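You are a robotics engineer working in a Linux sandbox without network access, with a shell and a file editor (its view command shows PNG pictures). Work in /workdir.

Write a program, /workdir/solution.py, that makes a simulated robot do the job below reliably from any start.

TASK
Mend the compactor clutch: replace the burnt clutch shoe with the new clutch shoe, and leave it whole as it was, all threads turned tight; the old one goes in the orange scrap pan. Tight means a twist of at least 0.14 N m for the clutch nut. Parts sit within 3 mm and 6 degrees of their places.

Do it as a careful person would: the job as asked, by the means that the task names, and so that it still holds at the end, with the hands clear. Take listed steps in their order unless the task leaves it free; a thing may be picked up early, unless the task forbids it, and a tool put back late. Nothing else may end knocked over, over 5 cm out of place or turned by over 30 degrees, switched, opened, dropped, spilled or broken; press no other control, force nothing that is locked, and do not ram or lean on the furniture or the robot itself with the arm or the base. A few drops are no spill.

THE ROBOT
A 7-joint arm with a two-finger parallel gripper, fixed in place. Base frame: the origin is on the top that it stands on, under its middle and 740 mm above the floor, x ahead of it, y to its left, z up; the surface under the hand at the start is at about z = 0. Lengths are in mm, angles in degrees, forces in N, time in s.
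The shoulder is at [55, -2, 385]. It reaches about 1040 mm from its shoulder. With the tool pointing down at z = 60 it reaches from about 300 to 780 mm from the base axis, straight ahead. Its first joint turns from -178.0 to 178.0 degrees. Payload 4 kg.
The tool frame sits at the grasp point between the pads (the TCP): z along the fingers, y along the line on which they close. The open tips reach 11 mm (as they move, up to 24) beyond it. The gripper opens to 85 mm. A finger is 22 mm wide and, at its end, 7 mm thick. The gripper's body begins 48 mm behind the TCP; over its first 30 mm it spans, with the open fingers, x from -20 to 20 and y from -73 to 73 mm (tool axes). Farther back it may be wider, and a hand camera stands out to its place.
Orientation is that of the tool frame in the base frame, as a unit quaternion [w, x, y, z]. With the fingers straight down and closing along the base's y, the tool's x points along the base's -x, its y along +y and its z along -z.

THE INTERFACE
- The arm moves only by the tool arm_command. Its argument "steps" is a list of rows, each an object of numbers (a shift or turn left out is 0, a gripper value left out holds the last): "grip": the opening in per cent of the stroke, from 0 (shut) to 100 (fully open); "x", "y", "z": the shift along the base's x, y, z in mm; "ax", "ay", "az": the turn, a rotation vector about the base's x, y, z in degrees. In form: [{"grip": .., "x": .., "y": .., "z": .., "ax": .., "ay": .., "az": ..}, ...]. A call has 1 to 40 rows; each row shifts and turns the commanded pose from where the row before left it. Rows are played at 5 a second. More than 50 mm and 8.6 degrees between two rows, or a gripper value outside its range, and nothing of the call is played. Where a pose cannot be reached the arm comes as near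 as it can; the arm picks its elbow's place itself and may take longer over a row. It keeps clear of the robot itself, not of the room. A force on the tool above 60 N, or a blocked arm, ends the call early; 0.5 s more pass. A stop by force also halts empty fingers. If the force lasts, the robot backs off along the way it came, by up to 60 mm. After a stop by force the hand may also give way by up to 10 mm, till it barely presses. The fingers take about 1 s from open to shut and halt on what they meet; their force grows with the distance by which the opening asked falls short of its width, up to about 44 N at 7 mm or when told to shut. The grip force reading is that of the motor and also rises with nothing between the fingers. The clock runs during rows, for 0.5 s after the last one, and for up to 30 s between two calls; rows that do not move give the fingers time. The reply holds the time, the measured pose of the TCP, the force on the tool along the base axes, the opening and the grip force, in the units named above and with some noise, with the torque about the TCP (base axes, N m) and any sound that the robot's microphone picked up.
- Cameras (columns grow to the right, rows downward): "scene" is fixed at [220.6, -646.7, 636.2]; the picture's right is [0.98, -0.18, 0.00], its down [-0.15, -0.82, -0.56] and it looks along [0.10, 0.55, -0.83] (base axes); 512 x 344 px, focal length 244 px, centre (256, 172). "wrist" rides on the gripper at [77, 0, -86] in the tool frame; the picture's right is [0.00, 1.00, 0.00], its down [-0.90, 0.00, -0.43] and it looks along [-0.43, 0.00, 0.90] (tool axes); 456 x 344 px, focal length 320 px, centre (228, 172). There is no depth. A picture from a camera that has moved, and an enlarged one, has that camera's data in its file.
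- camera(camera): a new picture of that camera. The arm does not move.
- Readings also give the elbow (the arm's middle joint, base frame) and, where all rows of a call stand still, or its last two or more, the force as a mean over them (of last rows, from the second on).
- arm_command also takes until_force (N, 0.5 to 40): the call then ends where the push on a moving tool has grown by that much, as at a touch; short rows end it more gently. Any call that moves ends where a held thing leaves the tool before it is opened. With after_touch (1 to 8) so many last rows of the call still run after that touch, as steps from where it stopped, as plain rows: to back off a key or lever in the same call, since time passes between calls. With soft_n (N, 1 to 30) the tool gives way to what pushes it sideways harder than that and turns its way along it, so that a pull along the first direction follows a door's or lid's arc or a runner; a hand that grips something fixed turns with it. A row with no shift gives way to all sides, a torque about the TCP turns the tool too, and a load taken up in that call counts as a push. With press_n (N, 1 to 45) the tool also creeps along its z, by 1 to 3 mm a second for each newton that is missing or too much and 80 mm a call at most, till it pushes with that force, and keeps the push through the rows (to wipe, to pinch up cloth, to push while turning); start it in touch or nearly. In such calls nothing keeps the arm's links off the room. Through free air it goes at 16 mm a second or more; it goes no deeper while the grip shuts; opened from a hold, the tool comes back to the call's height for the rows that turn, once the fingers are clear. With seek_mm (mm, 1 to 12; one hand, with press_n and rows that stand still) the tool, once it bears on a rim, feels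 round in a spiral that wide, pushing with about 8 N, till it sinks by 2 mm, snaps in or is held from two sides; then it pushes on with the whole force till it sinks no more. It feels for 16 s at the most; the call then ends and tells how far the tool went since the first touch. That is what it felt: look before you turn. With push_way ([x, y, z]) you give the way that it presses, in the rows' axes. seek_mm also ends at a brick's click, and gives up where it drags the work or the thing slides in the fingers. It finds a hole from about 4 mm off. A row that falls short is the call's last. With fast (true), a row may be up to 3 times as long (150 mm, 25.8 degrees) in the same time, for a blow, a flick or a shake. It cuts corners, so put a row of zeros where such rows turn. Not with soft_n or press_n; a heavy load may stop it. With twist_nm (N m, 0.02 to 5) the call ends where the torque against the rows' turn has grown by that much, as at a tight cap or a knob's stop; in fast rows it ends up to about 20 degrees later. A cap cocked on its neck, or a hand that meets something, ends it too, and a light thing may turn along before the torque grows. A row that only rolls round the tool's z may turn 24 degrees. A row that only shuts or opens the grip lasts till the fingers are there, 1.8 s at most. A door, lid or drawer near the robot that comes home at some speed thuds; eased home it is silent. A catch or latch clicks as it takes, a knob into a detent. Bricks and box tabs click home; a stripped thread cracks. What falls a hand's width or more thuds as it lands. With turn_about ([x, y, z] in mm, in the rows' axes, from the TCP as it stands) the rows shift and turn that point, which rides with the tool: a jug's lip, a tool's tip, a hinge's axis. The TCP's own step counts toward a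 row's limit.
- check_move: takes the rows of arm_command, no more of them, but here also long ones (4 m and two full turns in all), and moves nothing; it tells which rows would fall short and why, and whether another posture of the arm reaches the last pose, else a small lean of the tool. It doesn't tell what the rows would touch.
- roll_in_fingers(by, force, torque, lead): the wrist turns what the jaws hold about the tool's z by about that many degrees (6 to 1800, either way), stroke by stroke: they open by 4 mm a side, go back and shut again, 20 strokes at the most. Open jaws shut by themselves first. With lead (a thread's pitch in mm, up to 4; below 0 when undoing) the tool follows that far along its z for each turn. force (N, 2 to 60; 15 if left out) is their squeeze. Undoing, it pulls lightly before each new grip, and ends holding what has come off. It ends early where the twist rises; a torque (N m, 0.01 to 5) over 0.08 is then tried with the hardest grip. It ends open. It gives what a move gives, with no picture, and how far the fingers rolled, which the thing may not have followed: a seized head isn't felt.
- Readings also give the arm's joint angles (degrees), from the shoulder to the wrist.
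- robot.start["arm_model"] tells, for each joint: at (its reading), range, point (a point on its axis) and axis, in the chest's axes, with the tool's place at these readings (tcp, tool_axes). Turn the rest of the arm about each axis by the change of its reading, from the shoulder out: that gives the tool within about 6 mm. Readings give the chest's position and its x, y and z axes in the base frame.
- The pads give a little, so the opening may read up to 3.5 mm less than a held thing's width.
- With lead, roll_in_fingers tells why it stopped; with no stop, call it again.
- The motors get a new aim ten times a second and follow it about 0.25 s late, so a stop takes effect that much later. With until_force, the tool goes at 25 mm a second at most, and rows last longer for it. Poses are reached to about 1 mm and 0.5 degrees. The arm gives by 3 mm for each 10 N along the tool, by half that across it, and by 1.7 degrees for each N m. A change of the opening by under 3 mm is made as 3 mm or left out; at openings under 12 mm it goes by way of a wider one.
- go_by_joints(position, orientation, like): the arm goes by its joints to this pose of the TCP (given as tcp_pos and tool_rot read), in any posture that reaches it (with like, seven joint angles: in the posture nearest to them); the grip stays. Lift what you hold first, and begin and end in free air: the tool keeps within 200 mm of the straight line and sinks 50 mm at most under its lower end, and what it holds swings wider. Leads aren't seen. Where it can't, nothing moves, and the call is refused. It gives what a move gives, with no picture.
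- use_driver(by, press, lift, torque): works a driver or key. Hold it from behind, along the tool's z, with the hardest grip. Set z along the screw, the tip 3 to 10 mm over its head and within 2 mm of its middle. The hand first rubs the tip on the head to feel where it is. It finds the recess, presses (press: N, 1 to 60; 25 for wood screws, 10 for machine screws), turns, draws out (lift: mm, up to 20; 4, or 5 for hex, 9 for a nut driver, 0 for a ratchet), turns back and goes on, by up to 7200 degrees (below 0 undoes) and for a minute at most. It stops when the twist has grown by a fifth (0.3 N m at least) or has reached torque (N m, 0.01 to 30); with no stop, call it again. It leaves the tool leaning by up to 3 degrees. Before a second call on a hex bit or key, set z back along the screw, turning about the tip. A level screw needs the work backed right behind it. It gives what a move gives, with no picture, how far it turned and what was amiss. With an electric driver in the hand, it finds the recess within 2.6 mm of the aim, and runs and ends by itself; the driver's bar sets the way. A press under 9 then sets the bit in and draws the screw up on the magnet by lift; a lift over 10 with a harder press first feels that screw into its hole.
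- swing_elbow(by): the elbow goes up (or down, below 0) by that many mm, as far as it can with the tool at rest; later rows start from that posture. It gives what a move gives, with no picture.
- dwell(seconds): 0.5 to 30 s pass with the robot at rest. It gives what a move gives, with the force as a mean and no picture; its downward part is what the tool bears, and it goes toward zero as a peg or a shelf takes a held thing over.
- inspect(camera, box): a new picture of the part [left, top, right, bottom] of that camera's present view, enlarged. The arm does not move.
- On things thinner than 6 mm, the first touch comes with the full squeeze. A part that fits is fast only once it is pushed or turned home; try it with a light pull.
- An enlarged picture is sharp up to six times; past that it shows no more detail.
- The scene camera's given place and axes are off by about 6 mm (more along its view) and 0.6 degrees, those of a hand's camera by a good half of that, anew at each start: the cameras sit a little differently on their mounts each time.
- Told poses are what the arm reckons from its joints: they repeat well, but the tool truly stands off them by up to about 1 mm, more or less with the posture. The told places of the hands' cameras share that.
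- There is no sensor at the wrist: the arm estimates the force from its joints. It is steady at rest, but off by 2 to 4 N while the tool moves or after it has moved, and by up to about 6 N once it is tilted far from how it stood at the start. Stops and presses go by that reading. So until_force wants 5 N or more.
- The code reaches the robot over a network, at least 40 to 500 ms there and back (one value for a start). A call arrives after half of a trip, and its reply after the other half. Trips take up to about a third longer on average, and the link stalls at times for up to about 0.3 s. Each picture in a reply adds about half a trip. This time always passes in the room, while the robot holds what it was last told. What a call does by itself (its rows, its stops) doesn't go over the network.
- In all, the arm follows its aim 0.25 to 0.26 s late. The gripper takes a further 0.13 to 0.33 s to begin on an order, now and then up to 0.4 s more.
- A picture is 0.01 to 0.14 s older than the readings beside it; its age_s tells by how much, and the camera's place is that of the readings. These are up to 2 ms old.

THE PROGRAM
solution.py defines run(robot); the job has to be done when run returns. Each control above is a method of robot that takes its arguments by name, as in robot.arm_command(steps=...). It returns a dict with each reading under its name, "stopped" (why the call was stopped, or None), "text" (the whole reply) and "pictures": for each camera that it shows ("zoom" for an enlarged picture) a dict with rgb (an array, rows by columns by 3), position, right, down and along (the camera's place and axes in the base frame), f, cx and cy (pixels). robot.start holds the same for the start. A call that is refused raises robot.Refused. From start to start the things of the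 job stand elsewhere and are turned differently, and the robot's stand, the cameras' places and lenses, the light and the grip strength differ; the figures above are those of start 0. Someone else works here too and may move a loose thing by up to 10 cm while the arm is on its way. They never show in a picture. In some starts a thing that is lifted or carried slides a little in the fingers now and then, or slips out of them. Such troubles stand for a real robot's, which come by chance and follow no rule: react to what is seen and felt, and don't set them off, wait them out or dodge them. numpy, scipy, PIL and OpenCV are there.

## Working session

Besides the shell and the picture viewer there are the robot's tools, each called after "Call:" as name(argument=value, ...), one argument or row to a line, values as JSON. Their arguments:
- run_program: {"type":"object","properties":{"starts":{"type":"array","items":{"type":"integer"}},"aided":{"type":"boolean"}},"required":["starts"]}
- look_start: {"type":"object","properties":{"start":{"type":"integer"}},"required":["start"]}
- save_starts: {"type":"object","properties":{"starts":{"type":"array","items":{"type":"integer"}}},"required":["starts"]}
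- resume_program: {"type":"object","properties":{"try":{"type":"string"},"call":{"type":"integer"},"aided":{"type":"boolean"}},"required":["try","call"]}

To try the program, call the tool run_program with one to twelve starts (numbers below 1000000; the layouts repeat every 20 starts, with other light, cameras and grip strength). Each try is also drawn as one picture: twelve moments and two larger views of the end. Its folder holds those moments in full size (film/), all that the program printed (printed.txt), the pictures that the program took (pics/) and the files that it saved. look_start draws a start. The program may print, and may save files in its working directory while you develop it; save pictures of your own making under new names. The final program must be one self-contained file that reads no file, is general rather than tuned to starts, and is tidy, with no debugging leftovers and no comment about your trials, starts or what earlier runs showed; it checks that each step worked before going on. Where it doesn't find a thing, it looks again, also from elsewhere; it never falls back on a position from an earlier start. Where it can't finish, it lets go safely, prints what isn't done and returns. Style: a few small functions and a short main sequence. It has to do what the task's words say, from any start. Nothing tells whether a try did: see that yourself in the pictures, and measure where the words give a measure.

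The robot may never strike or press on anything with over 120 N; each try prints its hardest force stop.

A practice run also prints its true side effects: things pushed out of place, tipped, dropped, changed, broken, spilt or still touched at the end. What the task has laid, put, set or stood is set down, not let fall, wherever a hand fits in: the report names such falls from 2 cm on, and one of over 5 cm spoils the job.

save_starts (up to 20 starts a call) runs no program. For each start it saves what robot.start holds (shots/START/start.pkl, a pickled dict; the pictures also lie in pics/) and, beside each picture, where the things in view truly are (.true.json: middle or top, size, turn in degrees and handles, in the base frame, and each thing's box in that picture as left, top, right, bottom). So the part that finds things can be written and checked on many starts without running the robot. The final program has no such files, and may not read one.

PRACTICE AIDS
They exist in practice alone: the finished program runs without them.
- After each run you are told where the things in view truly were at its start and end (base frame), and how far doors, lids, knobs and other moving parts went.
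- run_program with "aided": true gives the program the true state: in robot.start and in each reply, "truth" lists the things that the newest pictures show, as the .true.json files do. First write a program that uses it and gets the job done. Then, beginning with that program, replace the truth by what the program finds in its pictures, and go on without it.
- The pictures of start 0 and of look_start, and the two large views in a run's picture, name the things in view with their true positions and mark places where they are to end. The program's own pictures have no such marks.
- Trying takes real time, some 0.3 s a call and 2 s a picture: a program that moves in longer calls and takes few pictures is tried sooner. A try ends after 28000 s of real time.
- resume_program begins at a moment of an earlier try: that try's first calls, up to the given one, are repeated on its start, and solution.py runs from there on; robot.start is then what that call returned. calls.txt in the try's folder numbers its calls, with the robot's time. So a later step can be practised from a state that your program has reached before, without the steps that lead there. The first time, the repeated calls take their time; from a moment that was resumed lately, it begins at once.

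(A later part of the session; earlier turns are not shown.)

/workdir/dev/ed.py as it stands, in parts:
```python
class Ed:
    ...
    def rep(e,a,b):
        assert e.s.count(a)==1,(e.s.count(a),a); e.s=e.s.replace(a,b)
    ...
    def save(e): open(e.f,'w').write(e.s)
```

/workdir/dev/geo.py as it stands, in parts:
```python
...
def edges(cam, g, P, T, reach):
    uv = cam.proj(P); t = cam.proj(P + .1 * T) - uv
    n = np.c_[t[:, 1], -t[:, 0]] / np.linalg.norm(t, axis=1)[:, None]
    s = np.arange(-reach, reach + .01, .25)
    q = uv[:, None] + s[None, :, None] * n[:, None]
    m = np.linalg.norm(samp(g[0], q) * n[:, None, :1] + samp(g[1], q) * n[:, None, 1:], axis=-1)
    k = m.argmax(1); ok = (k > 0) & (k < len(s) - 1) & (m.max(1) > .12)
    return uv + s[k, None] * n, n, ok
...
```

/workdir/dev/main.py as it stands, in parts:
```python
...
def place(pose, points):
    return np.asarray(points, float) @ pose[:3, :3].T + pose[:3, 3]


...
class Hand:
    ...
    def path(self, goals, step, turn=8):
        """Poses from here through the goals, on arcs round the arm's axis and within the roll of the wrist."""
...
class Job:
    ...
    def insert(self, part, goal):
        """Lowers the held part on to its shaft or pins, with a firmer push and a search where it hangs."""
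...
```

```bash
cd /workdir && cat dev/spy.py dev/drop.py dev/build.sh dev/ed.py dev/lg.sh dev/st.py dev/ut.py dev/t6.py dev/t7.py dev/mont.py
```

```text
# ======== development logging
import sys as _sys, time as _time, pickle as _pickle, traceback as _tb
np.set_printoptions(precision=1, suppress=True, linewidth=220)
_LOG = None; _EV = []; _TRUTH = [None]; _N = [0]; _CALLS = [0]
def _log(*a): print(*a, file=_LOG)
_NAMES = {'nut': 'clutch nut', 'washer': 'thick clutch washer', 'keeper plate': 'shoe keeper plate', 'drum': 'clutch drum', 'new shoe': 'clutch shoe', 'burnt shoe': 'burnt clutch shoe', 'scrap pan': 'orange scrap pan'}
def _ps(p): return '%s y%.0f t%.1f' % (p[:3, 3], yaw_of(p), tilt_of(p))
class _Spy:
    def __init__(s, r): s._r = r; s.start = r.start; s.Refused = r.Refused
    def __getattr__(s, name):
        def call(**kw):
            _N[0] += 1
            rep = _HOOK(s._r, name, kw) if _HOOK else None
            if rep is None: rep = getattr(s._r, name)(**kw); _CALLS[0] += 1
            _N[0] = _CALLS[0]
            if name == 'go_by_joints' and _N[0] > 20: _EV.append('#%d straighten' % _N[0])
            if rep.get('truth'): _TRUTH[0] = rep['truth']
            if 'tcp_pos' in rep:
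                T = frame(rep['tcp_pos']); T[:3, :3] = Rotation.from_quat(np.roll(rep['tool_rot'], -1)).as_matrix(); P = to_polar(T)
                known = ('clock','tcp_pos','tool_rot','force','torque','grip_width','finger_force','joint angles','elbow','chest','joints allow','mean force','stopped')
                extra = [l for l in rep['text'].split('\n') if not l.startswith(known) and l != rep['stopped']]
                st = (rep['stopped'] or '').replace("the force on the tool changed by as much as was asked; the commanded pose now lies on the row's line, as far along as the tool got", 'touch')
                _log('    #%d %s%s t=%.0f %s roll=%.0f lean=%s F=%s w=%.1f ff=%.0f q=%s %s %s' % (_N[0], name[:4], '*' if 'until_force' in kw else '', rep['clock'], rep['tcp_pos'], P[3], P[4:], rep['force'], rep['grip_width'], rep['finger_force'], np.round(rep['joint angles']).astype(int), 'STOP:' + st if st else '', extra or ''))
                if 'left the tool' in st: _EV.append('#%d SLIP z=%.0f' % (_N[0], rep['tcp_pos'][2]))
                elif st and not st.endswith('touch') and 'come off' not in st and 'torque asked' not in st: _EV.append('#%d STOP %s z=%.0f' % (_N[0], st[:50], rep['tcp_pos'][2]))
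                if any('reach' in l or 'heard' in l and 'thud' not in l for l in extra): _EV.append('#%d %s' % (_N[0], ' '.join(l[:40] for l in extra if 'heard' in l or 'reach' in l)))
            elif name == 'check_move' and 'short' in rep['text']: _log('    #%d check' % _N[0], rep['text'][:150])
            return rep
        return call
_HOOK = None
_measure = measure
def measure(view, part, guess, window, *a, **k):
    pose, score = _measure(view, part, guess, window, *a, **k)
    tr = ''
    if _TRUTH[0]:
        L = sorted((t for t in _TRUTH[0] if t['name'] == _NAMES.get(part.name) and 'centre' in t), key=lambda t: norm(np.array(t['centre']) - pose[:3, 3]))
        if L: tr = 'TRUE %s foot %s y%s t%s' % (L[0]['centre'], L[0]['foot_top_z'][0], L[0]['yaw'], L[0]['tilt'])
    _log('  #%d see %s %s d=%s score %.2f %s %s' % (_N[0], part.name, _ps(pose), (pose - guess)[:3, 3], score, 'fresh %.2f' % freshness(view, pose) if part in (SHOE, BURNT) else '', tr))
    if .38 < score < .62:
        _pickle.dump((np.uint8(view.rgb), view.pose, view.focal, view.centre, part.name, guess, window, pose, score), open('low%03d.pkl' % _N[0], 'wb'))
    return pose, score
def _wrap(cls, name):
    f = getattr(cls, name)
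    def g(self, *a, **k):
        arg = a[0].name if a and isinstance(a[0], Part) else ''
        _log('%s %s' % (name, arg))
        if name == 'calibrate': self.hand._cal = 1
        n0 = _N[0]
        try: r = f(self, *a, **k)
        except Lost as e:
            _log('LOST in', name, e); raise
        if name == 'search' and getattr(self, '_surveyed', 0): _EV.append('#%d found %s +%d t%.0f' % (n0, arg, _N[0] - n0, tilt_of(self.poses[a[0]])))
        if name == 'survey':
            self._surveyed = 1
            o = self.bench.obstacles(); cv2.imwrite('map.png', cv2.applyColorMap(np.uint8(np.clip(np.sqrt(o) * 18, 0, 255)), cv2.COLORMAP_TURBO)[::-1, ::-1])
        if name == 'calibrate': _log('  mount', self.hand.mount.round(2).tolist(), 'base', _ps(self.poses[BASE]))
        if name == 'easiest' and isinstance(r, Grip):
            _log('  grip', _ps(r.tool @ DOWN), r.width, r.opening, r.square, r.cost)
            if r.cost: _EV.append('#%d %s grip w%d o%d t%.0f c%.1f' % (_N[0], arg, r.width, r.opening, tilt_of(r.tool @ DOWN), r.cost))
        if name == 'check_hold':
            d = self.grip.tool @ self.held; _log('  hold', _ps(d), r)
            if not r or norm(d[:3, 3]) > 3 or tilt_of(d) > 2: _EV.append('#%d %s hold %s %s' % (_N[0], arg, _ps(d), r))
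        if name in ('lower', 'insert'):
            gap = (self.hand.pose @ self.held)[2, 3] - a[1][2, 3]; _log('  lowered gap %.1f' % gap, r)
            if not r or gap > 1.8: _EV.append('#%d %s %s %.1f' % (_N[0], arg, name, gap))
        return r
    setattr(cls, name, g)
for _n in 'find_clutch calibrate survey search pick park scrap fit screw_on easiest check_hold lower insert find_burnt_shoe withdraw'.split(): _wrap(Job, _n)
_run = run
_print = print
def print(*a, **k):
    if 'file' in k or not (': it slipped' in a[0] or a[0].startswith('The clutch')): _print(*a, **k)
def run(robot):
    global _LOG
    _LOG = open('log.txt', 'w', buffering=1); t = _time.process_time()
    try: _run(_Spy(robot))
    except Exception: _tb.print_exc(file=_LOG); print(_tb.format_exc()[-500:])
    _log('EVENTS', '; '.join(_EV)); print('; '.join(_EV)[:700], 'cpu %.0f' % (_time.process_time() - t))


# ======== forced drops (development)
import random as _random, base64 as _b64
_P_DROP = float(_PD); _RNG = _random.Random(); _JOB = [None]; _DROPS = []
_init = Job.__init__
def _init2(self, robot): _init(self, robot); _JOB[0] = self
Job.__init__ = _init2
_STEP = [None]
_bring = Job.bring
def _bring2(self, part, put): _STEP[0] = (part.name, put.__name__); return _bring(self, part, put)
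Job.bring = _bring2
def _state(job):
    h = job.hand
    return dict(mount=h.mount, first_pose=h.first_pose, first={k: (v.pose, v.focal, v.centre, v.size) for k, v in h.first_views.items()},
                clutter=job.bench.clutter, wood=job.bench.wood, corner=job.bench.corner, poses={p.name: v for p, v in job.poses.items()},
                seats={p.name: v for p, v in job.seats.items()}, step=_STEP[0], call=_CALLS[0])
_search = Job.search
def _search2(self, part):
    if getattr(self, '_surveyed', 0):
        _pickle.dump(_state(self), open('state%03d.pkl' % _CALLS[0], 'wb'))
    return _search(self, part)
Job.search = _search2
def _HOOK(r, name, kw):
    job = _JOB[0]
    if name != 'arm_command' or not job or not job.hand.gripped or 'until_force' in kw or 'press_n' in kw: return
    rows = kw['steps']; way = sum(np.hypot(q.get('x', 0), q.get('y', 0)) for q in rows)
    if way < 60 or job.load.name not in _WHICH or _RNG.random() > _P_DROP or sum(d == _STEP[0] for d in _DROPS) >= 2: return
    _DROPS.append(_STEP[0])
    k = _RNG.randrange(-1, len(rows) - 1); rows = [dict(q) for q in rows[:min(k + 4, 39)]]
    if k < 0: rows.insert(0, {}); k = 0
    rows[k]['grip'] = min((job.hand.gripped + 8) / .85, 100)
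    r.arm_command(steps=rows); rep = r.arm_command(steps=[{'grip': 0}]); _CALLS[0] += 4
    T = [t for c in ('scene', 'wrist') for t in r.camera(camera=c).get('truth', []) if t['name'] == _NAMES[job.load.name] and 'centre' in t]
    c = job.poses[BASE][:2, 3]; T = [t for t in T if not (job.load is SHOE and abs(t['centre'][2] - 53) < 1 and t['tilt'] < 1)]
    msg = 'DROP %s #%d ' % (job.load.name, _CALLS[0]) + ('r%.0f z%.0f t%d' % (norm(T[0]['centre'][:2] - c), T[0]['centre'][2], T[0]['tilt']) if T else 'unseen')
    _log(msg, T[:1]); _EV.append(msg)
    return rep
#!/bin/bash
# build.sh [drop probability] [parts]
cd /workdir
( cat dev/main.py dev/spy.py; echo "_PD = ${1:-0}; _WHICH = '${2:-nut washer drum keeper plate new shoe burnt shoe}'"; cat dev/drop.py ) > solution.py
python -c "import solution"
class Ed:
    def __init__(e,f='/workdir/dev/main.py'): e.f=f; e.s=open(f).read()
    def rep(e,a,b):
        assert e.s.count(a)==1,(e.s.count(a),a); e.s=e.s.replace(a,b)
    def span(e,a,b,new):
        assert e.s.count(a)==1,(e.s.count(a),a); i=e.s.index(a); j=e.s.index(b,i+1); e.s=e.s[:i]+new+e.s[j:]
    def save(e): open(e.f,'w').write(e.s)
#!/bin/bash
# lg.sh run from to : compact log between call numbers
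awk -v a=$2 -v b=$3 '{ if (match($0,/#[0-9]+/)) n=substr($0,RSTART+1,RLENGTH-1)+0; if (n>=a && n<=b && $0 !~ /^EVENTS/ && $0 !~ /^easiest/) print }' runs/$1/log.txt | sed -e 's/ F=[^w]*w=/ w=/' -e 's/ ff=.* q=\[[^]]*\]//' -e 's/ lean=\[[ -]*0\.[0-9]* *[ -]*0\.[0-9 ]*\]//' -e 's/the commanded pose.*got//' -e 's/  */ /g' | cut -c1-${4:-170}
import sys; sys.path.insert(0,'/workdir/dev')
import main; from main import *; import ut, pickle, glob, json
PARTS={p.name:p for p in [x for x in vars(main).values() if isinstance(x,Part)]+list(SOUND_SHOES)}
def laststate(run): return sorted(glob.glob(f'/workdir/runs/{run}/state*.pkl'))[-1]
def bench(f):
    s=pickle.load(open(f,'rb')); b=Bench(s['corner']+450); b.clutter,b.wood=s['clutter'],s['wood']; b.poses.update({PARTS[k]:v for k,v in s['poses'].items()}); return s,b
import pickle, numpy as np, cv2
from scipy.spatial.transform import Rotation
np.set_printoptions(precision=2, suppress=True, linewidth=200)
S=[3,5,8,10,14,18,19]
def load(s,n):
    try: return pickle.load(open(f'/workdir/runs/009_start{s}/{n}.pkl','rb'))
    except FileNotFoundError: return None
NAMES=dict(nut='clutch nut',washer='thick clutch washer',keeper='shoe keeper plate',drum='clutch drum',shoe='clutch shoe',burnt='burnt clutch shoe',pan='orange scrap pan')
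def tru(d,name,near=None):
    L=[t for t in d['truth'] if t['name']==NAMES[name] and 'centre' in t]
    if near is not None: L.sort(key=lambda t:np.linalg.norm(np.array(t['centre'])[:2]-np.array(near)[:2]))
    return L
def tpose(t,frame):
    p=frame([*t['centre'][:2],t['foot_top_z'][0]],t['yaw'])
    if 'clutch shoe' in t['name']: p=p@frame([-4.3,0,0])
    if 'nut' in t['name']: p=p@frame(yaw=30)
    return p
def draw(view,edges,pose,k=2,col=(0,255,0),im=None):
    if im is None: im=cv2.resize(view.rgb,None,fx=k,fy=k,interpolation=cv2.INTER_CUBIC)
    u,v,nx,ny,seen=(a[0] for a in view.project(edges,pose[None]))
    for a,b,c,d,e in zip(u,v,nx,ny,seen):
        if e and abs(a)<3000 and abs(b)<3000:
            a=(a+.5)*k-.5;b=(b+.5)*k-.5
            cv2.line(im,(int(16*(a-d*2)),int(16*(b+c*2))),(int(16*(a+d*2)),int(16*(b-c*2))),col,1,cv2.LINE_AA,4)
    return im
def tile(ims,cols,out):
    h=max(i.shape[0] for i in ims); w=max(i.shape[1] for i in ims)
    m=np.zeros((h*((len(ims)+cols-1)//cols),w*cols,3),np.uint8)
    for k,i in enumerate(ims): m[k//cols*h:k//cols*h+i.shape[0],k%cols*w:k%cols*w+i.shape[1]]=i
    cv2.imwrite(out,m[...,::-1])
def yaw(p): return np.degrees(np.arctan2(p[1,0],p[0,0]))
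def tilt(p): return np.degrees(np.arccos(np.clip(p[2,2],-1,1)))
import sys; sys.path.insert(0,'dev')
from main import *; import ut, time, pickle
from ut import load,S,tru,tpose
M=pickle.load(open('dev/mount2.pkl','rb'))
P=dict(nut=NUT,washer=WASHER,keeper=KEEPER,drum=DRUM,shoe=SHOE,burnt=BURNT,pan=PAN)
cases=[(n,f+'_'+k) for n,f in [('nut','nut'),('washer','washer'),('keeper','plate'),('drum','drum')] for k in ('on','held','held2','at','hover')]+[('shoe','shoe_'+k) for k in ('hover','at','held')]+[('burnt','burnt_hover'),('burnt','burnt_held'),('pan','pan160'),('pan','pan70')]
if len(sys.argv)>1: cases=[c for c in cases if c[0] in sys.argv[1:]]
rng=np.random.default_rng(0)
for name,f in cases:
    R=[];Q=[];t0=time.time()
    for s in S:
        d=load(s,f)
        if d is None: continue
        t=tru(d,name,d['tcp'])
        if not t or (name!='pan' and np.linalg.norm(np.array(t[0]['centre'][:2])-d['tcp'][:2])>10): continue
        p0=tpose(t[0],frame); p0[:2,3]+=M[s][1][:2,3]-tru(load(s,'cal0'),'drum')[0]['centre'][:2]
        v=View(d['pic'],M[s][0]); part=P[name]; out=[]
        for k in range(5):
            g=p0@frame([*rng.uniform(-3,3,2),rng.uniform(-1,6) if 'held' in f else rng.uniform(-2,2)],rng.uniform(-20,20)*bool(part.period))
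            out.append(measure(v,part,g,8 if 'held' in f else 6))
        ref=max(out,key=lambda o:o[1])[0]
        for p,sc in out:
            e=(p-ref)[:3,3]; R.append([norm(e[:2]),abs(e[2]),tilt_of(p),abs((yaw_of(p)-yaw_of(ref)+30)%60-30)]); Q.append(sc)
    print('%-7s %-13s'%(name,f),len(R),'max xy,z,tilt,yaw',np.max(R,0),'bad',int((np.array(R)[:,0]>.6).sum()),'score %.2f'%min(Q),'%.2fs'%((time.time()-t0)/len(R)))
import sys; sys.path.insert(0,'dev')
from main import *; import ut, time, pickle
from ut import load,S,tru,tpose
M=pickle.load(open('dev/mount2.pkl','rb'))
ims=[]
for s in S[:3]:
  for f in ('pan160','pan70'):
    d=load(s,f); t=tru(d,'pan'); p0=tpose(t[0],frame); v=View(d['pic'],M[s][0])
    p,sc=measure(v,PAN,p0,6); print(s,f,d['tcp'],p0[:3,3].round(1),p[:3,3].round(1),sc,t[0])
    ims.append(ut.draw(v,PAN.edges,p0,1,im=np.uint8(v.rgb)))
ut.tile(ims,2,'dev/a.png')
import sys
from PIL import Image, ImageDraw
out, cols, sc = sys.argv[1], int(sys.argv[2]), float(sys.argv[3])
fs = sys.argv[4:]
ims = [Image.open(f).convert('RGB') for f in fs]
ims = [i.resize((int(i.width*sc), int(i.height*sc)), Image.LANCZOS) for i in ims]
w = max(i.width for i in ims); h = max(i.height for i in ims)
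m = Image.new('RGB', (w*cols, h*((len(ims)+cols-1)//cols)))
for k, i in enumerate(ims):
    ImageDraw.Draw(i).text((3,3), '/'.join(fs[k].split('/')[-3:]).replace('pics/',''), fill=(255,255,0))
    m.paste(i, ((k%cols)*w, (k//cols)*h))
m.save(out)
```

```bash
cd /workdir && cat > /tmp/e.py <<'EOF'
import sys; sys.path.insert(0,'/workdir/dev')
from ed import Ed
e=Ed()
e.rep('''        return norm(self.edges[:, 0, :2], axis=1).max()
''','''        return norm(self.edges[:, 0, :2], axis=1).max()

    @property
    def hull(self):
        """Points on its upper and lower outlines."""
        return np.vstack([np.c_[outline, np.full(len(outline), z)] for outline, top in self.solids for z in (0, top)])
''')
e.rep("place(self.held, part.edges[:, 0])])","place(self.held, part.hull)])")
e.save()
EOF
python /tmp/e.py && dev/build.sh 0 && grep -n "hold.*False" runs/015_start4/log.txt runs/015_start17/log.txt | head; dev/lg.sh 015_start4 60 110 | head -70
```

```text
runs/015_start4/log.txt:139:  hold [0. 0. 0.] y0 t0.0 False
runs/015_start4/log.txt:395:EVENTS #51 SLIP z=156; #51 found nut +3 t0; DROP washer #87 r100 z4 t180; #87 found washer +3 t0; #122 drum hold [0. 0. 0.] y0 t0.0 False; #124 found drum +4 t0; #156 SLIP z=155; #156 found keeper plate +3 t0; DROP keeper plate #171 unseen; #171 found keeper plate +3 t0; DROP burnt shoe #211 unseen; #286 out of reach, approached as far as the a; #287 out of reach, approached as far as the a; #292 out of reach, approached as far as the a; #293 out of reach, approached as far as the a
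runs/015_start17/log.txt:136:  hold [0. 0. 0.] y0 t0.0 False
runs/015_start17/log.txt:388:EVENTS DROP washer #71 r1 z100 t0; #71 found washer +3 t0; DROP washer #86 r99 z4 t0; #86 found washer +3 t0; #121 drum hold [0. 0. 0.] y0 t0.0 False; #124 drum lower 6.2; DROP drum #129 r161 z25 t0; #129 found drum +4 t0; DROP drum #148 r168 z25 t0; #149 SLIP z=76; #148 found drum +5 t0; DROP keeper plate #185 r222 z7 t0; #185 found keeper plate +3 t0; DROP burnt shoe #225 r276 z18 t90; #232 out of reach, approached as far as the a; #238 out of reach, approached as far as the a; #239 out of reach, approached as far as the a; #244 out of reach, approached as far as the a; #245 out of reach, approached as far as the a; #302 out of reach, approached as far as the a; #303 out of reach, approached as far as the a; #308 out of reach, approached as far as the a; #309 out of reach, approached as far as the a
 #60 see nut [359.2 358.6 -0.6] y39 t0.0 d=[ 0. -0.4 -0.6] score 0.96 TRUE [360.0, 359.0, 5.0] foot 0.0 y-171.0 t0
 #61 arm_* t=287 [360.5, 358.4, 26.0] roll=-71 w=30.8 
 #62 see nut [359.7 358.3 0.9] y39 t0.0 d=[ 0.2 -0.2 0.9] score 0.90 TRUE [360.0, 359.0, 5.0] foot 0.0 y-171.0 t0
 #63 arm_* t=289 [358.9, 359.0, 26.7] roll=-72 w=30.8 
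 #64 arm_ t=291 [358.8, 359.2, 26.5] roll=-72 w=18.8 
park nut
 #66 arm_ t=294 [358.5, 358.6, 115.6] roll=-71 w=18.8 
 #67 arm_ t=295 [372.2, 334.5, 114.7] roll=-77 w=18.8 
 #68 arm_* t=299 [370.2, 335.1, 46.1] roll=-77 w=18.8 
check_hold nut
 #69 see nut [370.9 334.1 19.5] y30 t0.2 d=[ 0.7 -0.9 -0.1] score 0.85 TRUE [371.0, 335.0, 25.0] foot 20.0 y-180.0 t0
 hold [ 0.1 -1.1 -0.1] y0 t0.0 True
 #70 arm_* t=300 [371.4, 335.5, 46.3] roll=-77 w=18.8 
lower nut
 #71 arm_* t=302 [370.4, 336.0, 32.2] roll=-78 w=18.8 
 #72 arm_* t=305 [370.4, 336.2, 26.5] roll=-78 w=18.8 STOP:stopped in row 9: touch 
 lowered gap -0.1 True
 #73 arm_ t=306 [370.4, 336.2, 26.4] roll=-78 w=31.2 
 #74 arm_ t=310 [370.8, 336.8, 155.8] roll=-78 w=31.2 
 #75 see nut [370.6 336.2 -0.8] y30 t0.0 d=[-0.4 0.9 -0.8] score 0.94 TRUE [371.0, 336.0, 5.0] foot 0.0 y180.0 t0
pick washer
 grip [ 0. 0. 25.4] y0 t0.0 32 44 True 0.0
 #77 arm_ t=314 [288.9, 416.9, 154.6] roll=0 w=31.2 
 #78 arm_ t=315 [288.7, 416.7, 155.5] roll=-0 w=44.5 
 #79 see washer [289.4 416.9 96. ] y61 t0.0 d=[-0.1 -0.3 -0. ] score 0.81 TRUE [290.0, 417.0, 100.0] foot 96.0 y45.0 t0
 #80 arm_* t=318 [289.5, 416.6, 120.5] roll=0 w=44.5 
 #81 arm_ t=320 [289.6, 416.8, 120.9] roll=0 w=31.9 
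park washer
 #83 arm_ t=322 [289.7, 417.0, 154.9] roll=0 w=31.9 
DROP washer #87 r100 z4 t180 [{'name': 'thick clutch washer', 'centre': [238.0, 331.0, 4.0], 'size': [32.0, 32.0, 8.0], 'yaw': 100.0, 'tilt': 180, 'foot_top_z': [0.0, 8.0
 #87 arm_ t=325 [195.4, 325.0, 155.3] roll=22 w=0.0 
LOST in park it slipped out of the fingers
search washer
 #88 arm_ t=328 [195.4, 324.9, 155.2] roll=22 w=85.1 
 #90 see washer [238. 330.7 -0.2] y0 t0.0 d=[ 0.5 1.5 -0.2] score 0.89 TRUE [238.0, 331.0, 4.0] foot 0.0 y100.0 t180
pick washer
 grip [ 0. 0. 25.4] y-135 t0.0 32 44 True 0.0
 #92 arm_ t=334 [238.2, 331.5, 154.8] roll=163 w=85.1 
 #93 arm_ t=336 [238.1, 331.3, 154.8] roll=163 w=44.1 
 #94 see washer [238.4 331.6 -2. ] y0 t0.0 d=[ 0.4 0.8 -2. ] score 0.92 TRUE [238.0, 331.0, 4.0] foot 0.0 y100.0 t180
 #95 arm_* t=340 [237.8, 330.8, 74.1] roll=163 w=44.1 
 #96 see washer [238.1 331.4 -0.7] y0 t0.0 d=[ 0.2 0.3 -0.7] score 0.93 TRUE [238.0, 331.0, 4.0] foot 0.0 y100.0 t180
 #97 arm_* t=344 [237.6, 330.8, 26.0] roll=163 w=44.1 
 #98 see washer [237.8 331.2 -0.2] y0 t0.0 d=[-0. -0. -0.2] score 0.89 TRUE [238.0, 331.0, 4.0] foot 0.0 y100.0 t180
 #99 arm_* t=345 [238.1, 331.5, 25.7] roll=163 w=44.1 
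 #100 arm_ t=347 [237.9, 331.5, 25.5] roll=163 w=31.9 
park washer
 #102 arm_ t=349 [238.1, 330.5, 78.5] roll=163 w=31.9 
 #103 arm_ t=353 [195.8, 326.1, 78.5] roll=23 w=31.9 
 #104 arm_* t=355 [195.3, 325.2, 45.0] roll=23 w=31.9 
check_hold washer
 #105 see washer [194.5 325.6 19.6] y-135 t0.2 d=[-0.8 0.5 0. ] score 0.78 TRUE [195.0, 326.0, 23.0] foot 19.0 y-35.0 t180
 hold [ 0.2 -0.9 0. ] y-0 t0.0 True
 #106 arm_* t=357 [196.0, 324.5, 45.2] roll=23 w=31.9 
lower washer
 #107 arm_* t=359 [196.4, 324.5, 30.5] roll=22 w=31.9 
 #108 arm_* t=361 [196.6, 324.8, 25.7] roll=23 w=31.9 STOP:stopped in row 9: touch 
 lowered gap 0.3 True
 #109 arm_ t=363 [196.6, 324.8, 25.6] roll=23 w=44.1 
 #110 arm_ t=366 [196.1, 324.6, 156.6] roll=23 w=44.1 
```

```bash
cd /workdir && dev/lg.sh 015_start4 113 128 220; dev/lg.sh 015_start17 112 128 220; ls runs/015_start4/pics | head -100 | tr '\n' ' '
```

```text
 #113 arm_ t=369 [289.3, 417.0, 154.9] roll=-0 w=44.1 
 #114 arm_ t=371 [289.3, 417.1, 155.4] roll=-0 w=64.0 
 #115 see drum [289.5 417.2 44.8] y61 t0.0 d=[ 0. 0. -0.2] score 0.94 TRUE [290.0, 417.0, 71.0] foot 45.0 y45.0 t0
 #116 arm_* t=374 [289.1, 416.6, 101.9] roll=-0 w=64.0 
 #117 arm_ t=376 [289.2, 416.9, 102.3] roll=-0 w=52.1 
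park drum
 #119 arm_ t=378 [289.5, 416.8, 154.9] roll=-0 w=52.1 
 #120 arm_ t=380 [338.9, 235.3, 155.1] roll=5 w=52.4 
 #121 arm_* t=384 [339.6, 235.3, 76.3] roll=5 w=52.1 
check_hold drum
 #122 see drum [344.8 240.3 14. ] y45 t0.0 d=[ 5.2 5. -6.1] score 0.33 TRUE [290.0, 417.0, 71.0] foot 45.0 y45.0 t0
 hold [0. 0. 0.] y0 t0.0 False
 #123 arm_* t=386 [339.5, 235.0, 75.9] roll=5 w=52.1 
lower drum
 #124 arm_* t=387 [339.8, 235.9, 74.9] roll=5 w=20.3 STOP:stopped in row 3: touch 
LOST in lower it slipped out of the fingers
LOST in park it slipped out of the fingers
search drum
 #125 arm_ t=390 [339.5, 235.4, 155.3] roll=5 w=0.0 
 #126 arm_ t=392 [339.3, 235.1, 155.3] roll=5 w=85.1 
 #128 see drum [349.5 236.6 -0.5] y0 t0.0 d=[ 0.1 -3.7 -0.5] score 0.98 TRUE [290.0, 417.0, 71.0] foot 45.0 y45.0 t0
pick drum
 grip [ 0. 0. 56.2] y15 t0.0 52 64 True 0.0
 #112 arm_ t=348 [290.1, 416.4, 155.4] roll=0 w=43.7 
 #113 arm_ t=350 [289.9, 416.3, 155.1] roll=0 w=64.7 
 #114 see drum [290.1 416.4 45. ] y61 t0.0 d=[-0.2 0.1 0. ] score 0.92 TRUE [290.0, 417.0, 71.0] foot 45.0 y45.0 t0
 #115 arm_* t=353 [289.5, 416.0, 101.4] roll=0 w=64.7 
 #116 arm_ t=355 [289.5, 416.0, 101.3] roll=-0 w=52.1 
park drum
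 #118 arm_ t=357 [289.7, 416.3, 155.4] roll=-0 w=52.1 
 #119 arm_ t=359 [340.9, 234.0, 156.0] roll=5 w=52.1 
 #120 arm_* t=362 [341.6, 233.9, 88.7] roll=5 w=52.1 STOP:stopped in row 15: touch 
check_hold drum
 #121 see drum [346.9 237.7 32.2] y45 t3.1 d=[ 5.1 3.8 -0.3] score 0.27 TRUE [351.0, 245.0, 53.0] foot 0.0 y39.0 t26
 hold [0. 0. 0.] y0 t0.0 False
 #122 arm_* t=364 [339.6, 233.8, 77.2] roll=5 w=52.1 
lower drum
 #123 arm_* t=366 [340.2, 235.8, 63.9] roll=5 w=51.5 
 #124 arm_* t=367 [339.7, 235.6, 62.4] roll=5 w=51.5 STOP:stopped in row 5: touch 
 lowered gap 6.2 False
000_scene.json 000_scene.png 000_wrist.json 000_wrist.png 001_scene.json 001_scene.png 002_zoom.json 002_zoom.png 004_wrist.json 004_wrist.png 005_zoom.json 005_zoom.png 009_zoom.json 009_zoom.png 012_zoom.json 012_zoom.png 014_zoom.json 014_zoom.png 017_zoom.json 017_zoom.png 019_zoom.json 019_zoom.png 022_zoom.json 022_zoom.png 023_zoom.json 023_zoom.png 027_wrist.json 027_wrist.png 029_wrist.json 029_wrist.png 032_wrist.json 032_wrist.png 034_wrist.json 034_wrist.png 036_wrist.json 036_wrist.png 038_zoom.json 038_zoom.png 040_wrist.json 040_wrist.png 041_zoom.json 041_zoom.png 048_zoom.json 048_zoom.png 052_zoom.json 052_zoom.png 056_zoom.json 056_zoom.png 065_wrist.json 065_wrist.png 066_zoom.json 066_zoom.png 071_zoom.json 071_zoom.png 073_zoom.json 073_zoom.png 075_zoom.json 075_zoom.png 083_zoom.json 083_zoom.png 090_zoom.json 090_zoom.png 094_zoom.json 094_zoom.png 101_scene.json 101_scene.png 102_wrist.json 102_wrist.png 104_wrist.json 104_wrist.png 105_zoom.json 105_zoom.png 109_zoom.json 109_zoom.png 111_zoom.json 111_zoom.png 114_zoom.json 114_zoom.png 121_zoom.json 121_zoom.png 128_zoom.json 128_zoom.png 132_zoom.json 132_zoom.png 140_zoom.json 140_zoom.png 145_wrist.json 145_wrist.png 146_zoom.json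 146_zoom.png 150_zoom.json 150_zoom.png 152_zoom.json 152_zoom.png 154_zoom.json 154_zoom.png 161_zoom.json 161_zoom.png 167_zoom.json 167_zoom.png 
```

Call:
run_program(
  starts=[0,1,2,3,4,5,6,7,8,9,10,11],
  aided=true,
)

```text
start 0: the program ran to its end; ended at 834 s after 252 calls; force stops 0; side effects: none; picture: runs/016_start0/film.png
truly, at the start (base frame, mm): clutch shoe middle [386.0, -422.0, 9.0], turned -71.0 degrees; clutch drum middle [219.0, -488.0, 71.0], turned 135.0 degrees; thick clutch washer middle [219.0, -488.0, 100.0], turned 135.0 degrees; clutch nut middle [219.0, -488.0, 109.0], turned 135.0 degrees; orange scrap pan top [294.0, -303.0, 4.0], turned 135.0 degrees; orange scrap pan middle [294.0, -303.0, 15.0], turned 135.0 degrees; clutch leaflet middle [62.0, -672.0, 133.0], turned 122.0 degrees
truly, at the end (base frame, mm): clutch drum middle [219.0, -488.0, 71.0], turned 134.0 degrees; thick clutch washer middle [219.0, -489.0, 100.0], turned 135.0 degrees; clutch nut middle [219.0, -488.0, 109.0], turned -52.0 degrees; burnt clutch shoe middle [288.0, -312.0, 13.0], turned -105.0 degrees; orange scrap pan top [294.0, -303.0, 4.0], turned 135.0 degrees; clutch leaflet middle [62.0, -672.0, 133.0], turned 122.0 degrees; orange scrap pan middle [294.0, -303.0, 15.0], turned 135.0 degrees
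#56 nut hold [-1.5  1.1 -2.8] y0 t0.0 True; #218 washer lower 17.7 cpu 21

start 1: the program ran to its end; ended at 744 s after 256 calls; force stops 0; side effects: none; picture: runs/016_start1/film.png
truly, at the start (base frame, mm): clutch shoe middle [526.0, 129.0, 9.0], turned -94.0 degrees; clutch drum middle [450.0, 240.0, 71.0], turned 0.0 degrees; thick clutch washer middle [450.0, 240.0, 100.0], turned 0.0 degrees; clutch nut middle [450.0, 240.0, 109.0], turned 0.0 degrees; orange scrap pan top [680.0, 260.0, 4.0], turned 0.0 degrees; orange scrap pan middle [680.0, 260.0, 15.0], turned 0.0 degrees; clutch leaflet middle [417.0, 475.0, 133.0], turned 9.0 degrees
truly, at the end (base frame, mm): clutch drum middle [450.0, 241.0, 71.0], turned 1.0 degrees; thick clutch washer middle [451.0, 240.0, 100.0], turned 45.0 degrees; clutch nut middle [450.0, 240.0, 109.0], turned -143.0 degrees; burnt clutch shoe middle [683.0, 257.0, 13.0], turned -120.0 degrees; orange scrap pan top [680.0, 260.0, 4.0], turned 0.0 degrees; clutch leaflet middle [417.0, 475.0, 133.0], turned 9.0 degrees; orange scrap pan middle [680.0, 260.0, 15.0], turned 0.0 degrees
washer: the washer has moved
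#203 found washer +4 t0 cpu 22

start 2: the program ran to its end; ended at 897 s after 282 calls; force stops 0; side effects: none; picture: runs/016_start2/film.png
truly, at the start (base frame, mm): clutch shoe middle [415.0, -166.0, 9.0], turned 41.0 degrees; clutch drum middle [325.0, -382.0, 71.0], turned 135.0 degrees; thick clutch washer middle [325.0, -382.0, 100.0], turned 135.0 degrees; clutch nut middle [325.0, -382.0, 109.0], turned 135.0 degrees; orange scrap pan top [149.0, -233.0, 4.0], turned 135.0 degrees; clutch leaflet middle [122.0, -526.0, 133.0], turned 132.0 degrees
truly, at the end (base frame, mm): clutch drum middle [326.0, -382.0, 71.0], turned 135.0 degrees; thick clutch washer middle [326.0, -382.0, 100.0], turned 134.0 degrees; clutch nut middle [325.0, -382.0, 109.0], turned 143.0 degrees; burnt clutch shoe middle [169.0, -258.0, 13.0], turned -75.0 degrees; orange scrap pan top [149.0, -233.0, 4.0], turned 135.0 degrees; clutch leaflet middle [122.0, -526.0, 133.0], turned 132.0 degrees; orange scrap pan middle [149.0, -233.0, 15.0], turned 135.0 degrees
#180 keeper plate lower 2.7; #182 STOP stopped in row 3: it sank and bears again, or is h z=93; #222 washer hold [-0.8 -0.7 -4.4] y0 t0.0 True; #241 SLIP z=156; #241 found nut +9 t0 cpu 28

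start 3: the program ran to its end; ended at 806 s after 255 calls; force stops 0; side effects: none; picture: runs/016_start3/film.png
truly, at the start (base frame, mm): clutch shoe middle [198.0, -207.0, 9.0], turned -81.0 degrees; clutch drum middle [184.0, -453.0, 71.0], turned 135.0 degrees; thick clutch washer middle [184.0, -453.0, 100.0], turned 135.0 degrees; clutch nut middle [184.0, -453.0, 109.0], turned 135.0 degrees; orange scrap pan top [7.0, -304.0, 4.0], turned 135.0 degrees
truly, at the end (base frame, mm): clutch drum middle [184.0, -453.0, 71.0], turned 135.0 degrees; thick clutch washer middle [185.0, -453.0, 100.0], turned 135.0 degrees; clutch nut middle [184.0, -453.0, 109.0], turned -56.0 degrees; burnt clutch shoe middle [5.0, -306.0, 13.0], turned -105.0 degrees; orange scrap pan top [7.0, -304.0, 4.0], turned 135.0 degrees; clutch leaflet middle [-21.0, -606.0, 133.0], turned 128.0 degrees; orange scrap pan middle [7.0, -304.0, 15.0], turned 135.0 degrees
#180 keeper plate lower 1.8 cpu 23

start 4: the program ran to its end; ended at 898 s after 321 calls; force stops 0; side effects: none; picture: runs/016_start4/film.png
truly, at the start (base frame, mm): clutch shoe middle [558.0, 488.0, 9.0], turned -45.0 degrees; clutch drum middle [290.0, 417.0, 71.0], turned 45.0 degrees; thick clutch washer middle [290.0, 417.0, 100.0], turned 45.0 degrees; clutch nut middle [290.0, 417.0, 109.0], turned 45.0 degrees; orange scrap pan top [438.0, 594.0, 4.0], turned 45.0 degrees; clutch leaflet middle [70.0, 570.0, 133.0], turned 48.0 degrees; bearings box middle [-293.0, 293.0, 50.0], turned 55.0 degrees
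truly, at the end (base frame, mm): clutch drum middle [290.0, 418.0, 71.0], turned 45.0 degrees; thick clutch washer middle [290.0, 418.0, 100.0], turned 126.0 degrees; clutch nut middle [290.0, 417.0, 109.0], turned -158.0 degrees; burnt clutch shoe middle [443.0, 594.0, 13.0], turned -75.0 degrees; orange scrap pan top [436.0, 598.0, 4.0], turned 44.0 degrees; clutch leaflet middle [70.0, 570.0, 133.0], turned 48.0 degrees; orange scrap pan middle [436.0, 598.0, 15.0], turned 44.0 degrees
#122 SLIP z=106; #122 found burnt shoe +4 t0; #136 burnt shoe hold [-0.9 -0.5 -1. ] y-0 t5.2 True; #156 SLIP z=94; #156 found new shoe +4 t0; #193 SLIP z=75; #193 found keeper plate +4 t0; #253 SLIP z=154; #253 found washer +3 t0; #289 SLIP z=156; #289 found nut +3 t0 cpu 28

start 5: the program ran to its end; ended at 800 s after 285 calls; force stops 0; side effects: none; picture: runs/016_start5/film.png
truly, at the start (base frame, mm): clutch shoe middle [562.0, -172.0, 9.0], turned -55.0 degrees; clutch drum middle [500.0, -10.0, 71.0], turned 0.0 degrees; thick clutch washer middle [500.0, -10.0, 100.0], turned 0.0 degrees; orange scrap pan top [730.0, 10.0, 4.0], turned 0.0 degrees
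truly, at the end (base frame, mm): clutch drum middle [500.0, -9.0, 71.0], turned 0.0 degrees; thick clutch washer middle [501.0, -10.0, 100.0], turned 1.0 degrees; clutch nut middle [500.0, -10.0, 109.0], turned -161.0 degrees; burnt clutch shoe middle [733.0, 9.0, 13.0], turned -120.0 degrees; orange scrap pan top [730.0, 10.0, 4.0], turned 0.0 degrees; clutch leaflet middle [453.0, 248.0, 133.0], turned 7.0 degrees; orange scrap pan middle [730.0, 10.0, 15.0], turned 0.0 degrees
keeper plate: the keeper plate has moved
#152 burnt shoe hold [ 3.9  0.4 -0.5] y-0 t0.0 True; #188 found keeper plate +4 t0 cpu 35

start 6: the program ran to its end; ended at 744 s after 249 calls; force stops 0; side effects: none; picture: runs/016_start6/film.png
truly, at the start (base frame, mm): clutch shoe middle [265.0, -300.0, 9.0], turned -86.0 degrees; clutch drum middle [290.0, -488.0, 71.0], turned 135.0 degrees; thick clutch washer middle [290.0, -488.0, 100.0], turned 135.0 degrees; clutch nut middle [290.0, -488.0, 109.0], turned 135.0 degrees; orange scrap pan top [113.0, -339.0, 4.0], turned 135.0 degrees
truly, at the end (base frame, mm): clutch drum middle [290.0, -488.0, 71.0], turned 136.0 degrees; thick clutch washer middle [289.0, -488.0, 100.0], turned 135.0 degrees; clutch nut middle [290.0, -488.0, 109.0], turned -46.0 degrees; burnt clutch shoe middle [111.0, -344.0, 13.0], turned -105.0 degrees; orange scrap pan top [113.0, -339.0, 4.0], turned 135.0 degrees; clutch leaflet middle [64.0, -566.0, 133.0], turned 133.0 degrees; orange scrap pan middle [113.0, -339.0, 15.0], turned 135.0 degrees
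 cpu 21

start 7: the program ran to its end; ended at 765 s after 254 calls; force stops 0; side effects: none; picture: runs/016_start7/film.png
truly, at the start (base frame, mm): clutch shoe middle [466.0, -132.0, 9.0], turned 28.0 degrees; clutch drum middle [361.0, -346.0, 71.0], turned 135.0 degrees; thick clutch washer middle [361.0, -346.0, 100.0], turned 135.0 degrees; orange scrap pan top [184.0, -198.0, 4.0], turned 135.0 degrees
truly, at the end (base frame, mm): clutch drum middle [361.0, -347.0, 71.0], turned 136.0 degrees; thick clutch washer middle [361.0, -347.0, 100.0], turned 136.0 degrees; clutch nut middle [361.0, -346.0, 109.0], turned -28.0 degrees; burnt clutch shoe middle [202.0, -220.0, 13.0], turned -75.0 degrees; orange scrap pan top [184.0, -198.0, 4.0], turned 135.0 degrees; clutch leaflet middle [184.0, -548.0, 133.0], turned 137.0 degrees; orange scrap pan middle [184.0, -198.0, 15.0], turned 135.0 degrees
 cpu 23

start 8: the program ran to its end; ended at 846 s after 248 calls; force stops 0; side effects: none; picture: runs/016_start8/film.png
truly, at the start (base frame, mm): clutch shoe middle [618.0, 81.0, 9.0], turned 95.0 degrees; clutch drum middle [450.0, 240.0, 71.0], turned 0.0 degrees; thick clutch washer middle [450.0, 240.0, 100.0], turned 0.0 degrees; orange scrap pan top [680.0, 260.0, 4.0], turned 0.0 degrees
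truly, at the end (base frame, mm): clutch drum middle [450.0, 241.0, 71.0], turned 0.0 degrees; thick clutch washer middle [450.0, 241.0, 100.0], turned -1.0 degrees; clutch nut middle [450.0, 240.0, 109.0], turned 173.0 degrees; burnt clutch shoe middle [680.0, 257.0, 13.0], turned -120.0 degrees; orange scrap pan top [680.0, 260.0, 4.0], turned 0.0 degrees; clutch leaflet middle [532.0, 471.0, 133.0], turned -5.0 degrees; orange scrap pan middle [680.0, 260.0, 15.0], turned 0.0 degrees
 cpu 22

start 9: the program ran to its end; ended at 844 s after 254 calls; force stops 0; side effects: none; picture: runs/016_start9/film.png
truly, at the start (base frame, mm): clutch shoe middle [426.0, -126.0, 9.0], turned -156.0 degrees; clutch drum middle [361.0, -346.0, 71.0], turned 135.0 degrees; thick clutch washer middle [361.0, -346.0, 100.0], turned 135.0 degrees; clutch nut middle [361.0, -346.0, 109.0], turned 135.0 degrees; orange scrap pan top [184.0, -198.0, 4.0], turned 135.0 degrees
truly, at the end (base frame, mm): clutch drum middle [361.0, -346.0, 71.0], turned 136.0 degrees; thick clutch washer middle [361.0, -347.0, 100.0], turned 135.0 degrees; clutch nut middle [361.0, -346.0, 109.0], turned -30.0 degrees; burnt clutch shoe middle [203.0, -218.0, 13.0], turned -75.0 degrees; orange scrap pan top [184.0, -198.0, 4.0], turned 135.0 degrees; clutch leaflet middle [134.0, -459.0, 133.0], turned 140.0 degrees; orange scrap pan middle [184.0, -198.0, 15.0], turned 135.0 degrees
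#135 burnt shoe lower 2.0; #140 new shoe grip w76 o85 t0 c1.0; #155 new shoe hold [-2.1 -0.7 -1.5] y-0 t3.3 True cpu 24

start 10: the program ran to its end; ended at 639 s after 270 calls; force stops 0; side effects: none; picture: runs/016_start10/film.png
truly, at the start (base frame, mm): clutch shoe middle [456.0, 283.0, 9.0], turned 67.0 degrees; clutch drum middle [500.0, 190.0, 71.0], turned 0.0 degrees; thick clutch washer middle [500.0, 190.0, 100.0], turned 0.0 degrees; clutch nut middle [500.0, 190.0, 109.0], turned 0.0 degrees; orange scrap pan top [730.0, 210.0, 4.0], turned 0.0 degrees; clutch leaflet middle [567.0, 429.0, 133.0], turned 1.0 degrees
truly, at the end (base frame, mm): clutch shoe middle [500.0, 147.0, 53.0], turned -90.0 degrees; clutch shoe middle [537.0, 212.0, 53.0], turned 30.0 degrees; clutch shoe middle [456.0, 283.0, 9.0], turned 67.0 degrees; shoe keeper plate middle [589.0, 38.0, 7.0], turned -38.0 degrees; clutch drum middle [402.0, 28.0, 25.0], turned -22.0 degrees; thick clutch washer middle [368.0, 190.0, 4.0], turned 22.0 degrees; clutch nut middle [500.0, 74.0, 5.0], turned 74.0 degrees; burnt clutch shoe middle [697.0, 226.0, 18.0], turned 145.0 degrees; orange scrap pan top [731.0, 211.0, 4.0], turned -1.0 degrees; orange scrap pan middle [731.0, 211.0, 15.0], turned -1.0 degrees; clutch leaflet middle [567.0, 429.0, 133.0], turned 1.0 degrees
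Stopped: the burnt shoe is nowhere to be seen. Not done: scrap it, fit the new shoe, fit the keeper plate, fit the drum, fit the washer, tighten the nut.
#52 SLIP z=112; #52 found nut +4 t0; #103 drum hold [-0.5  0.4 -3.9] y0 t0.0 True; #139 SLIP z=147; #195 out of reach, approached as far as the a; #200 out of reach, approached as far as the a cpu 61

start 11: the program ran to its end; ended at 458 s after 181 calls; force stops 0; side effects: none; picture: runs/016_start11/film.png
truly, at the start (base frame, mm): clutch shoe middle [605.0, 32.0, 9.0], turned 56.0 degrees; clutch drum middle [500.0, 190.0, 71.0], turned 0.0 degrees; thick clutch washer middle [500.0, 190.0, 100.0], turned 0.0 degrees; clutch nut middle [500.0, 190.0, 109.0], turned 0.0 degrees; orange scrap pan top [730.0, 210.0, 4.0], turned 0.0 degrees; clutch leaflet middle [537.0, 406.0, 133.0], turned -1.0 degrees
truly, at the end (base frame, mm): clutch shoe middle [605.0, 32.0, 9.0], turned 56.0 degrees; clutch drum middle [500.0, 190.0, 71.0], turned 0.0 degrees; thick clutch washer middle [500.0, 190.0, 100.0], turned 0.0 degrees; clutch nut middle [294.0, -23.0, 10.0], turned 63.0 degrees; orange scrap pan top [730.0, 210.0, 4.0], turned 0.0 degrees; clutch leaflet middle [537.0, 406.0, 133.0], turned -1.0 degrees; orange scrap pan middle [730.0, 210.0, 15.0], turned 0.0 degrees
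Stopped: the nut is nowhere to be seen. Not done: take off the nut, take off the washer, take off the drum, take off the keeper plate, find the burnt shoe, scrap it, fit the new shoe, fit the keeper plate, fit the drum, fit the washer, tighten the nut.
#51 SLIP z=156; #106 out of reach, approached as far as the a; #112 out of reach, approached as far as the a cpu 31
```

```bash
cd /workdir && dev/lg.sh 016_start0 212 226 220; cat dev/slips.py; python dev/slips.py 2>&1 | tail -40
```

```text
 #212 arm_ t=591 [311.8, -583.8, 25.6] roll=7 w=31.9 
fit washer
 #213 arm_ t=595 [311.9, -584.1, 154.4] roll=7 w=31.9 
 #214 arm_ t=597 [219.6, -488.2, 155.2] roll=0 w=31.9 
 #215 arm_* t=598 [219.7, -488.8, 150.2] roll=0 w=31.9 
check_hold washer
 #216 see washer [ 220.1 -488.4 124. ] y-72 t0.5 d=[ 0.5 0.3 -0.8] score 0.90 TRUE [220.0, -490.0, 129.0] foot 125.0 y135.0 t1
 hold [-0.1 0.5 -0.8] y0 t0.0 True
 #217 arm_* t=600 [219.2, -489.1, 152.4] roll=-0 w=31.9 
insert washer
lower washer
 #218 arm_* t=602 [219.5, -487.7, 139.9] roll=0 w=31.9 STOP:stopped in row 6: touch 
 lowered gap 17.7 False
 #219 arm_* t=608 [219.4, -487.8, 121.3] roll=0 w=31.9 
 lowered gap -0.9 True
 #220 arm_ t=609 [219.4, -487.8, 121.3] roll=0 w=43.7 
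 #221 arm_ t=611 [218.7, -489.2, 151.3] roll=0 w=43.7 
 #222 arm_ t=612 [219.7, -487.8, 154.2] roll=0 w=43.7 
 #223 see washer [ 220. -488.8 96.4] y-72 t0.0 d=[ 0. -1.2 1.2] score 0.70 TRUE [219.0, -489.0, 100.0] foot 96.0 y135.0 t0
pick nut
 grip [ 0. 0. 26.5] y0 t0.0 19 31 True 0.0
 #225 arm_ t=618 [128.4, -400.6, 155.7] roll=-115 w=43.7 
 #226 arm_ t=619 [128.5, -400.5, 155.6] roll=-115 w=30.7 
import re,sys,numpy as np
num=lambda s:np.array([float(x) for x in re.findall(r'-?\d+\.?\d*',s)])
for f in sys.argv[1:]:
    L=open(f).read().split('\n'); prev=None; tg=0
    for i,l in enumerate(L):
        m=re.match(r'\s+#(\d+) (\S+) t=(\d+) \[([^\]]*)\].* w=(\S+) ff=(\S+)',l)
        if m:
            p=num(m.group(4))
            if 'left the tool' in l or 'FORCED' in l:
                name=[x for x in L[i:] if x.startswith('search')][0][7:]
                tr=next((x for x in L[i:] if 'see '+name in x and 'TRUE' in x),'')
                tr=tr[tr.find('TRUE'):]
                d=np.linalg.norm(num(tr)[:2]-p[:2]) if tr else -1
                print(f[5:-8],m.group(1),name,'row',re.search(r'row (\d+)',l).group(1),'from',prev[0].round(),'to',p.round(),'w',m.group(5),'ff',prev[1],'thud' if 'thud' in l else '','|',tr,'d=%.0f'%d)
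            prev=p,m.group(6)
```

```bash
cd /workdir && dev/lg.sh 016_start11 46 56 220; dev/lg.sh 016_start10 133 143 220; ls runs/016_start11/state* runs/016_start10/state*
```

```text
 #46 arm_* t=216 [500.2, 191.4, 138.4] roll=-154 w=29.1 
 #47 roll t=266 [499.7, 191.0, 145.8] roll=-154 w=18.8 STOP:it has come off its thread and is still held ['fingers rolled: -540.0', 'strokes: 4']
 #48 arm_ t=267 [499.6, 191.0, 145.7] roll=-154 w=18.8 
park nut
 #50 arm_ t=268 [499.4, 190.9, 156.2] roll=-154 w=18.8 
 #51 arm_ t=272 [503.3, 146.3, 155.7] roll=98 w=0.0 STOP:stopped in row 15: the held thing left the tool; the commanded pose is now the measured one 
LOST in park it slipped out of the fingers
search nut
 #52 arm_ t=274 [503.2, 146.2, 155.8] roll=98 w=85.1 
 #54 see nut [431. 132.9 9.9] y8 t0.0 d=[-1.9 -3.1 -6.1] score 0.40 
 #55 see nut [577.3 48.1 15.6] y32 t0.0 d=[-1.5 0.1 -2.4] score 0.26 
 #56 see nut [ 427.7 -116.9 -4.8] y21 t0.0 d=[-3.1 -4.9 -4.8] score 0.24 
 #133 arm_ t=420 [464.4, 210.9, 154.5] roll=-58 w=84.7 
 #134 see burnt shoe [464.5 209.9 43.3] y150 t0.0 d=[-0.8 0.1 -0.7] score 0.83 fresh -0.96 TRUE [463.0, 212.0, 53.0] foot 44.0 y150.0 t0
 #135 arm_* t=425 [464.6, 211.0, 61.5] roll=-57 w=84.7 
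 #136 arm_ t=428 [464.4, 210.9, 62.0] roll=-57 w=76.3 
scrap burnt shoe
 #138 arm_ t=431 [464.5, 211.1, 146.9] roll=-57 w=76.3 
 #139 arm_ t=433 [604.7, 219.7, 146.9] roll=-4 w=14.7 STOP:stopped in row 7: the held thing left the tool; the commanded pose is now the measured one 
LOST in scrap it slipped out of the fingers
search burnt shoe
 #140 arm_ t=434 [604.8, 219.9, 155.1] roll=-4 w=0.0 
 #141 arm_ t=436 [604.9, 219.9, 154.7] roll=-4 w=85.1 
 #143 see burnt shoe [446.4 171.8 8.8] y110 t0.0 d=[-0.3 -0. 0.8] score 0.33 fresh -0.23 TRUE [697.0, 226.0, 18.0] foot 4.0 y145.0 t90
runs/016_start10/state052.pkl
runs/016_start10/state139.pkl
runs/016_start11/state051.pkl
```

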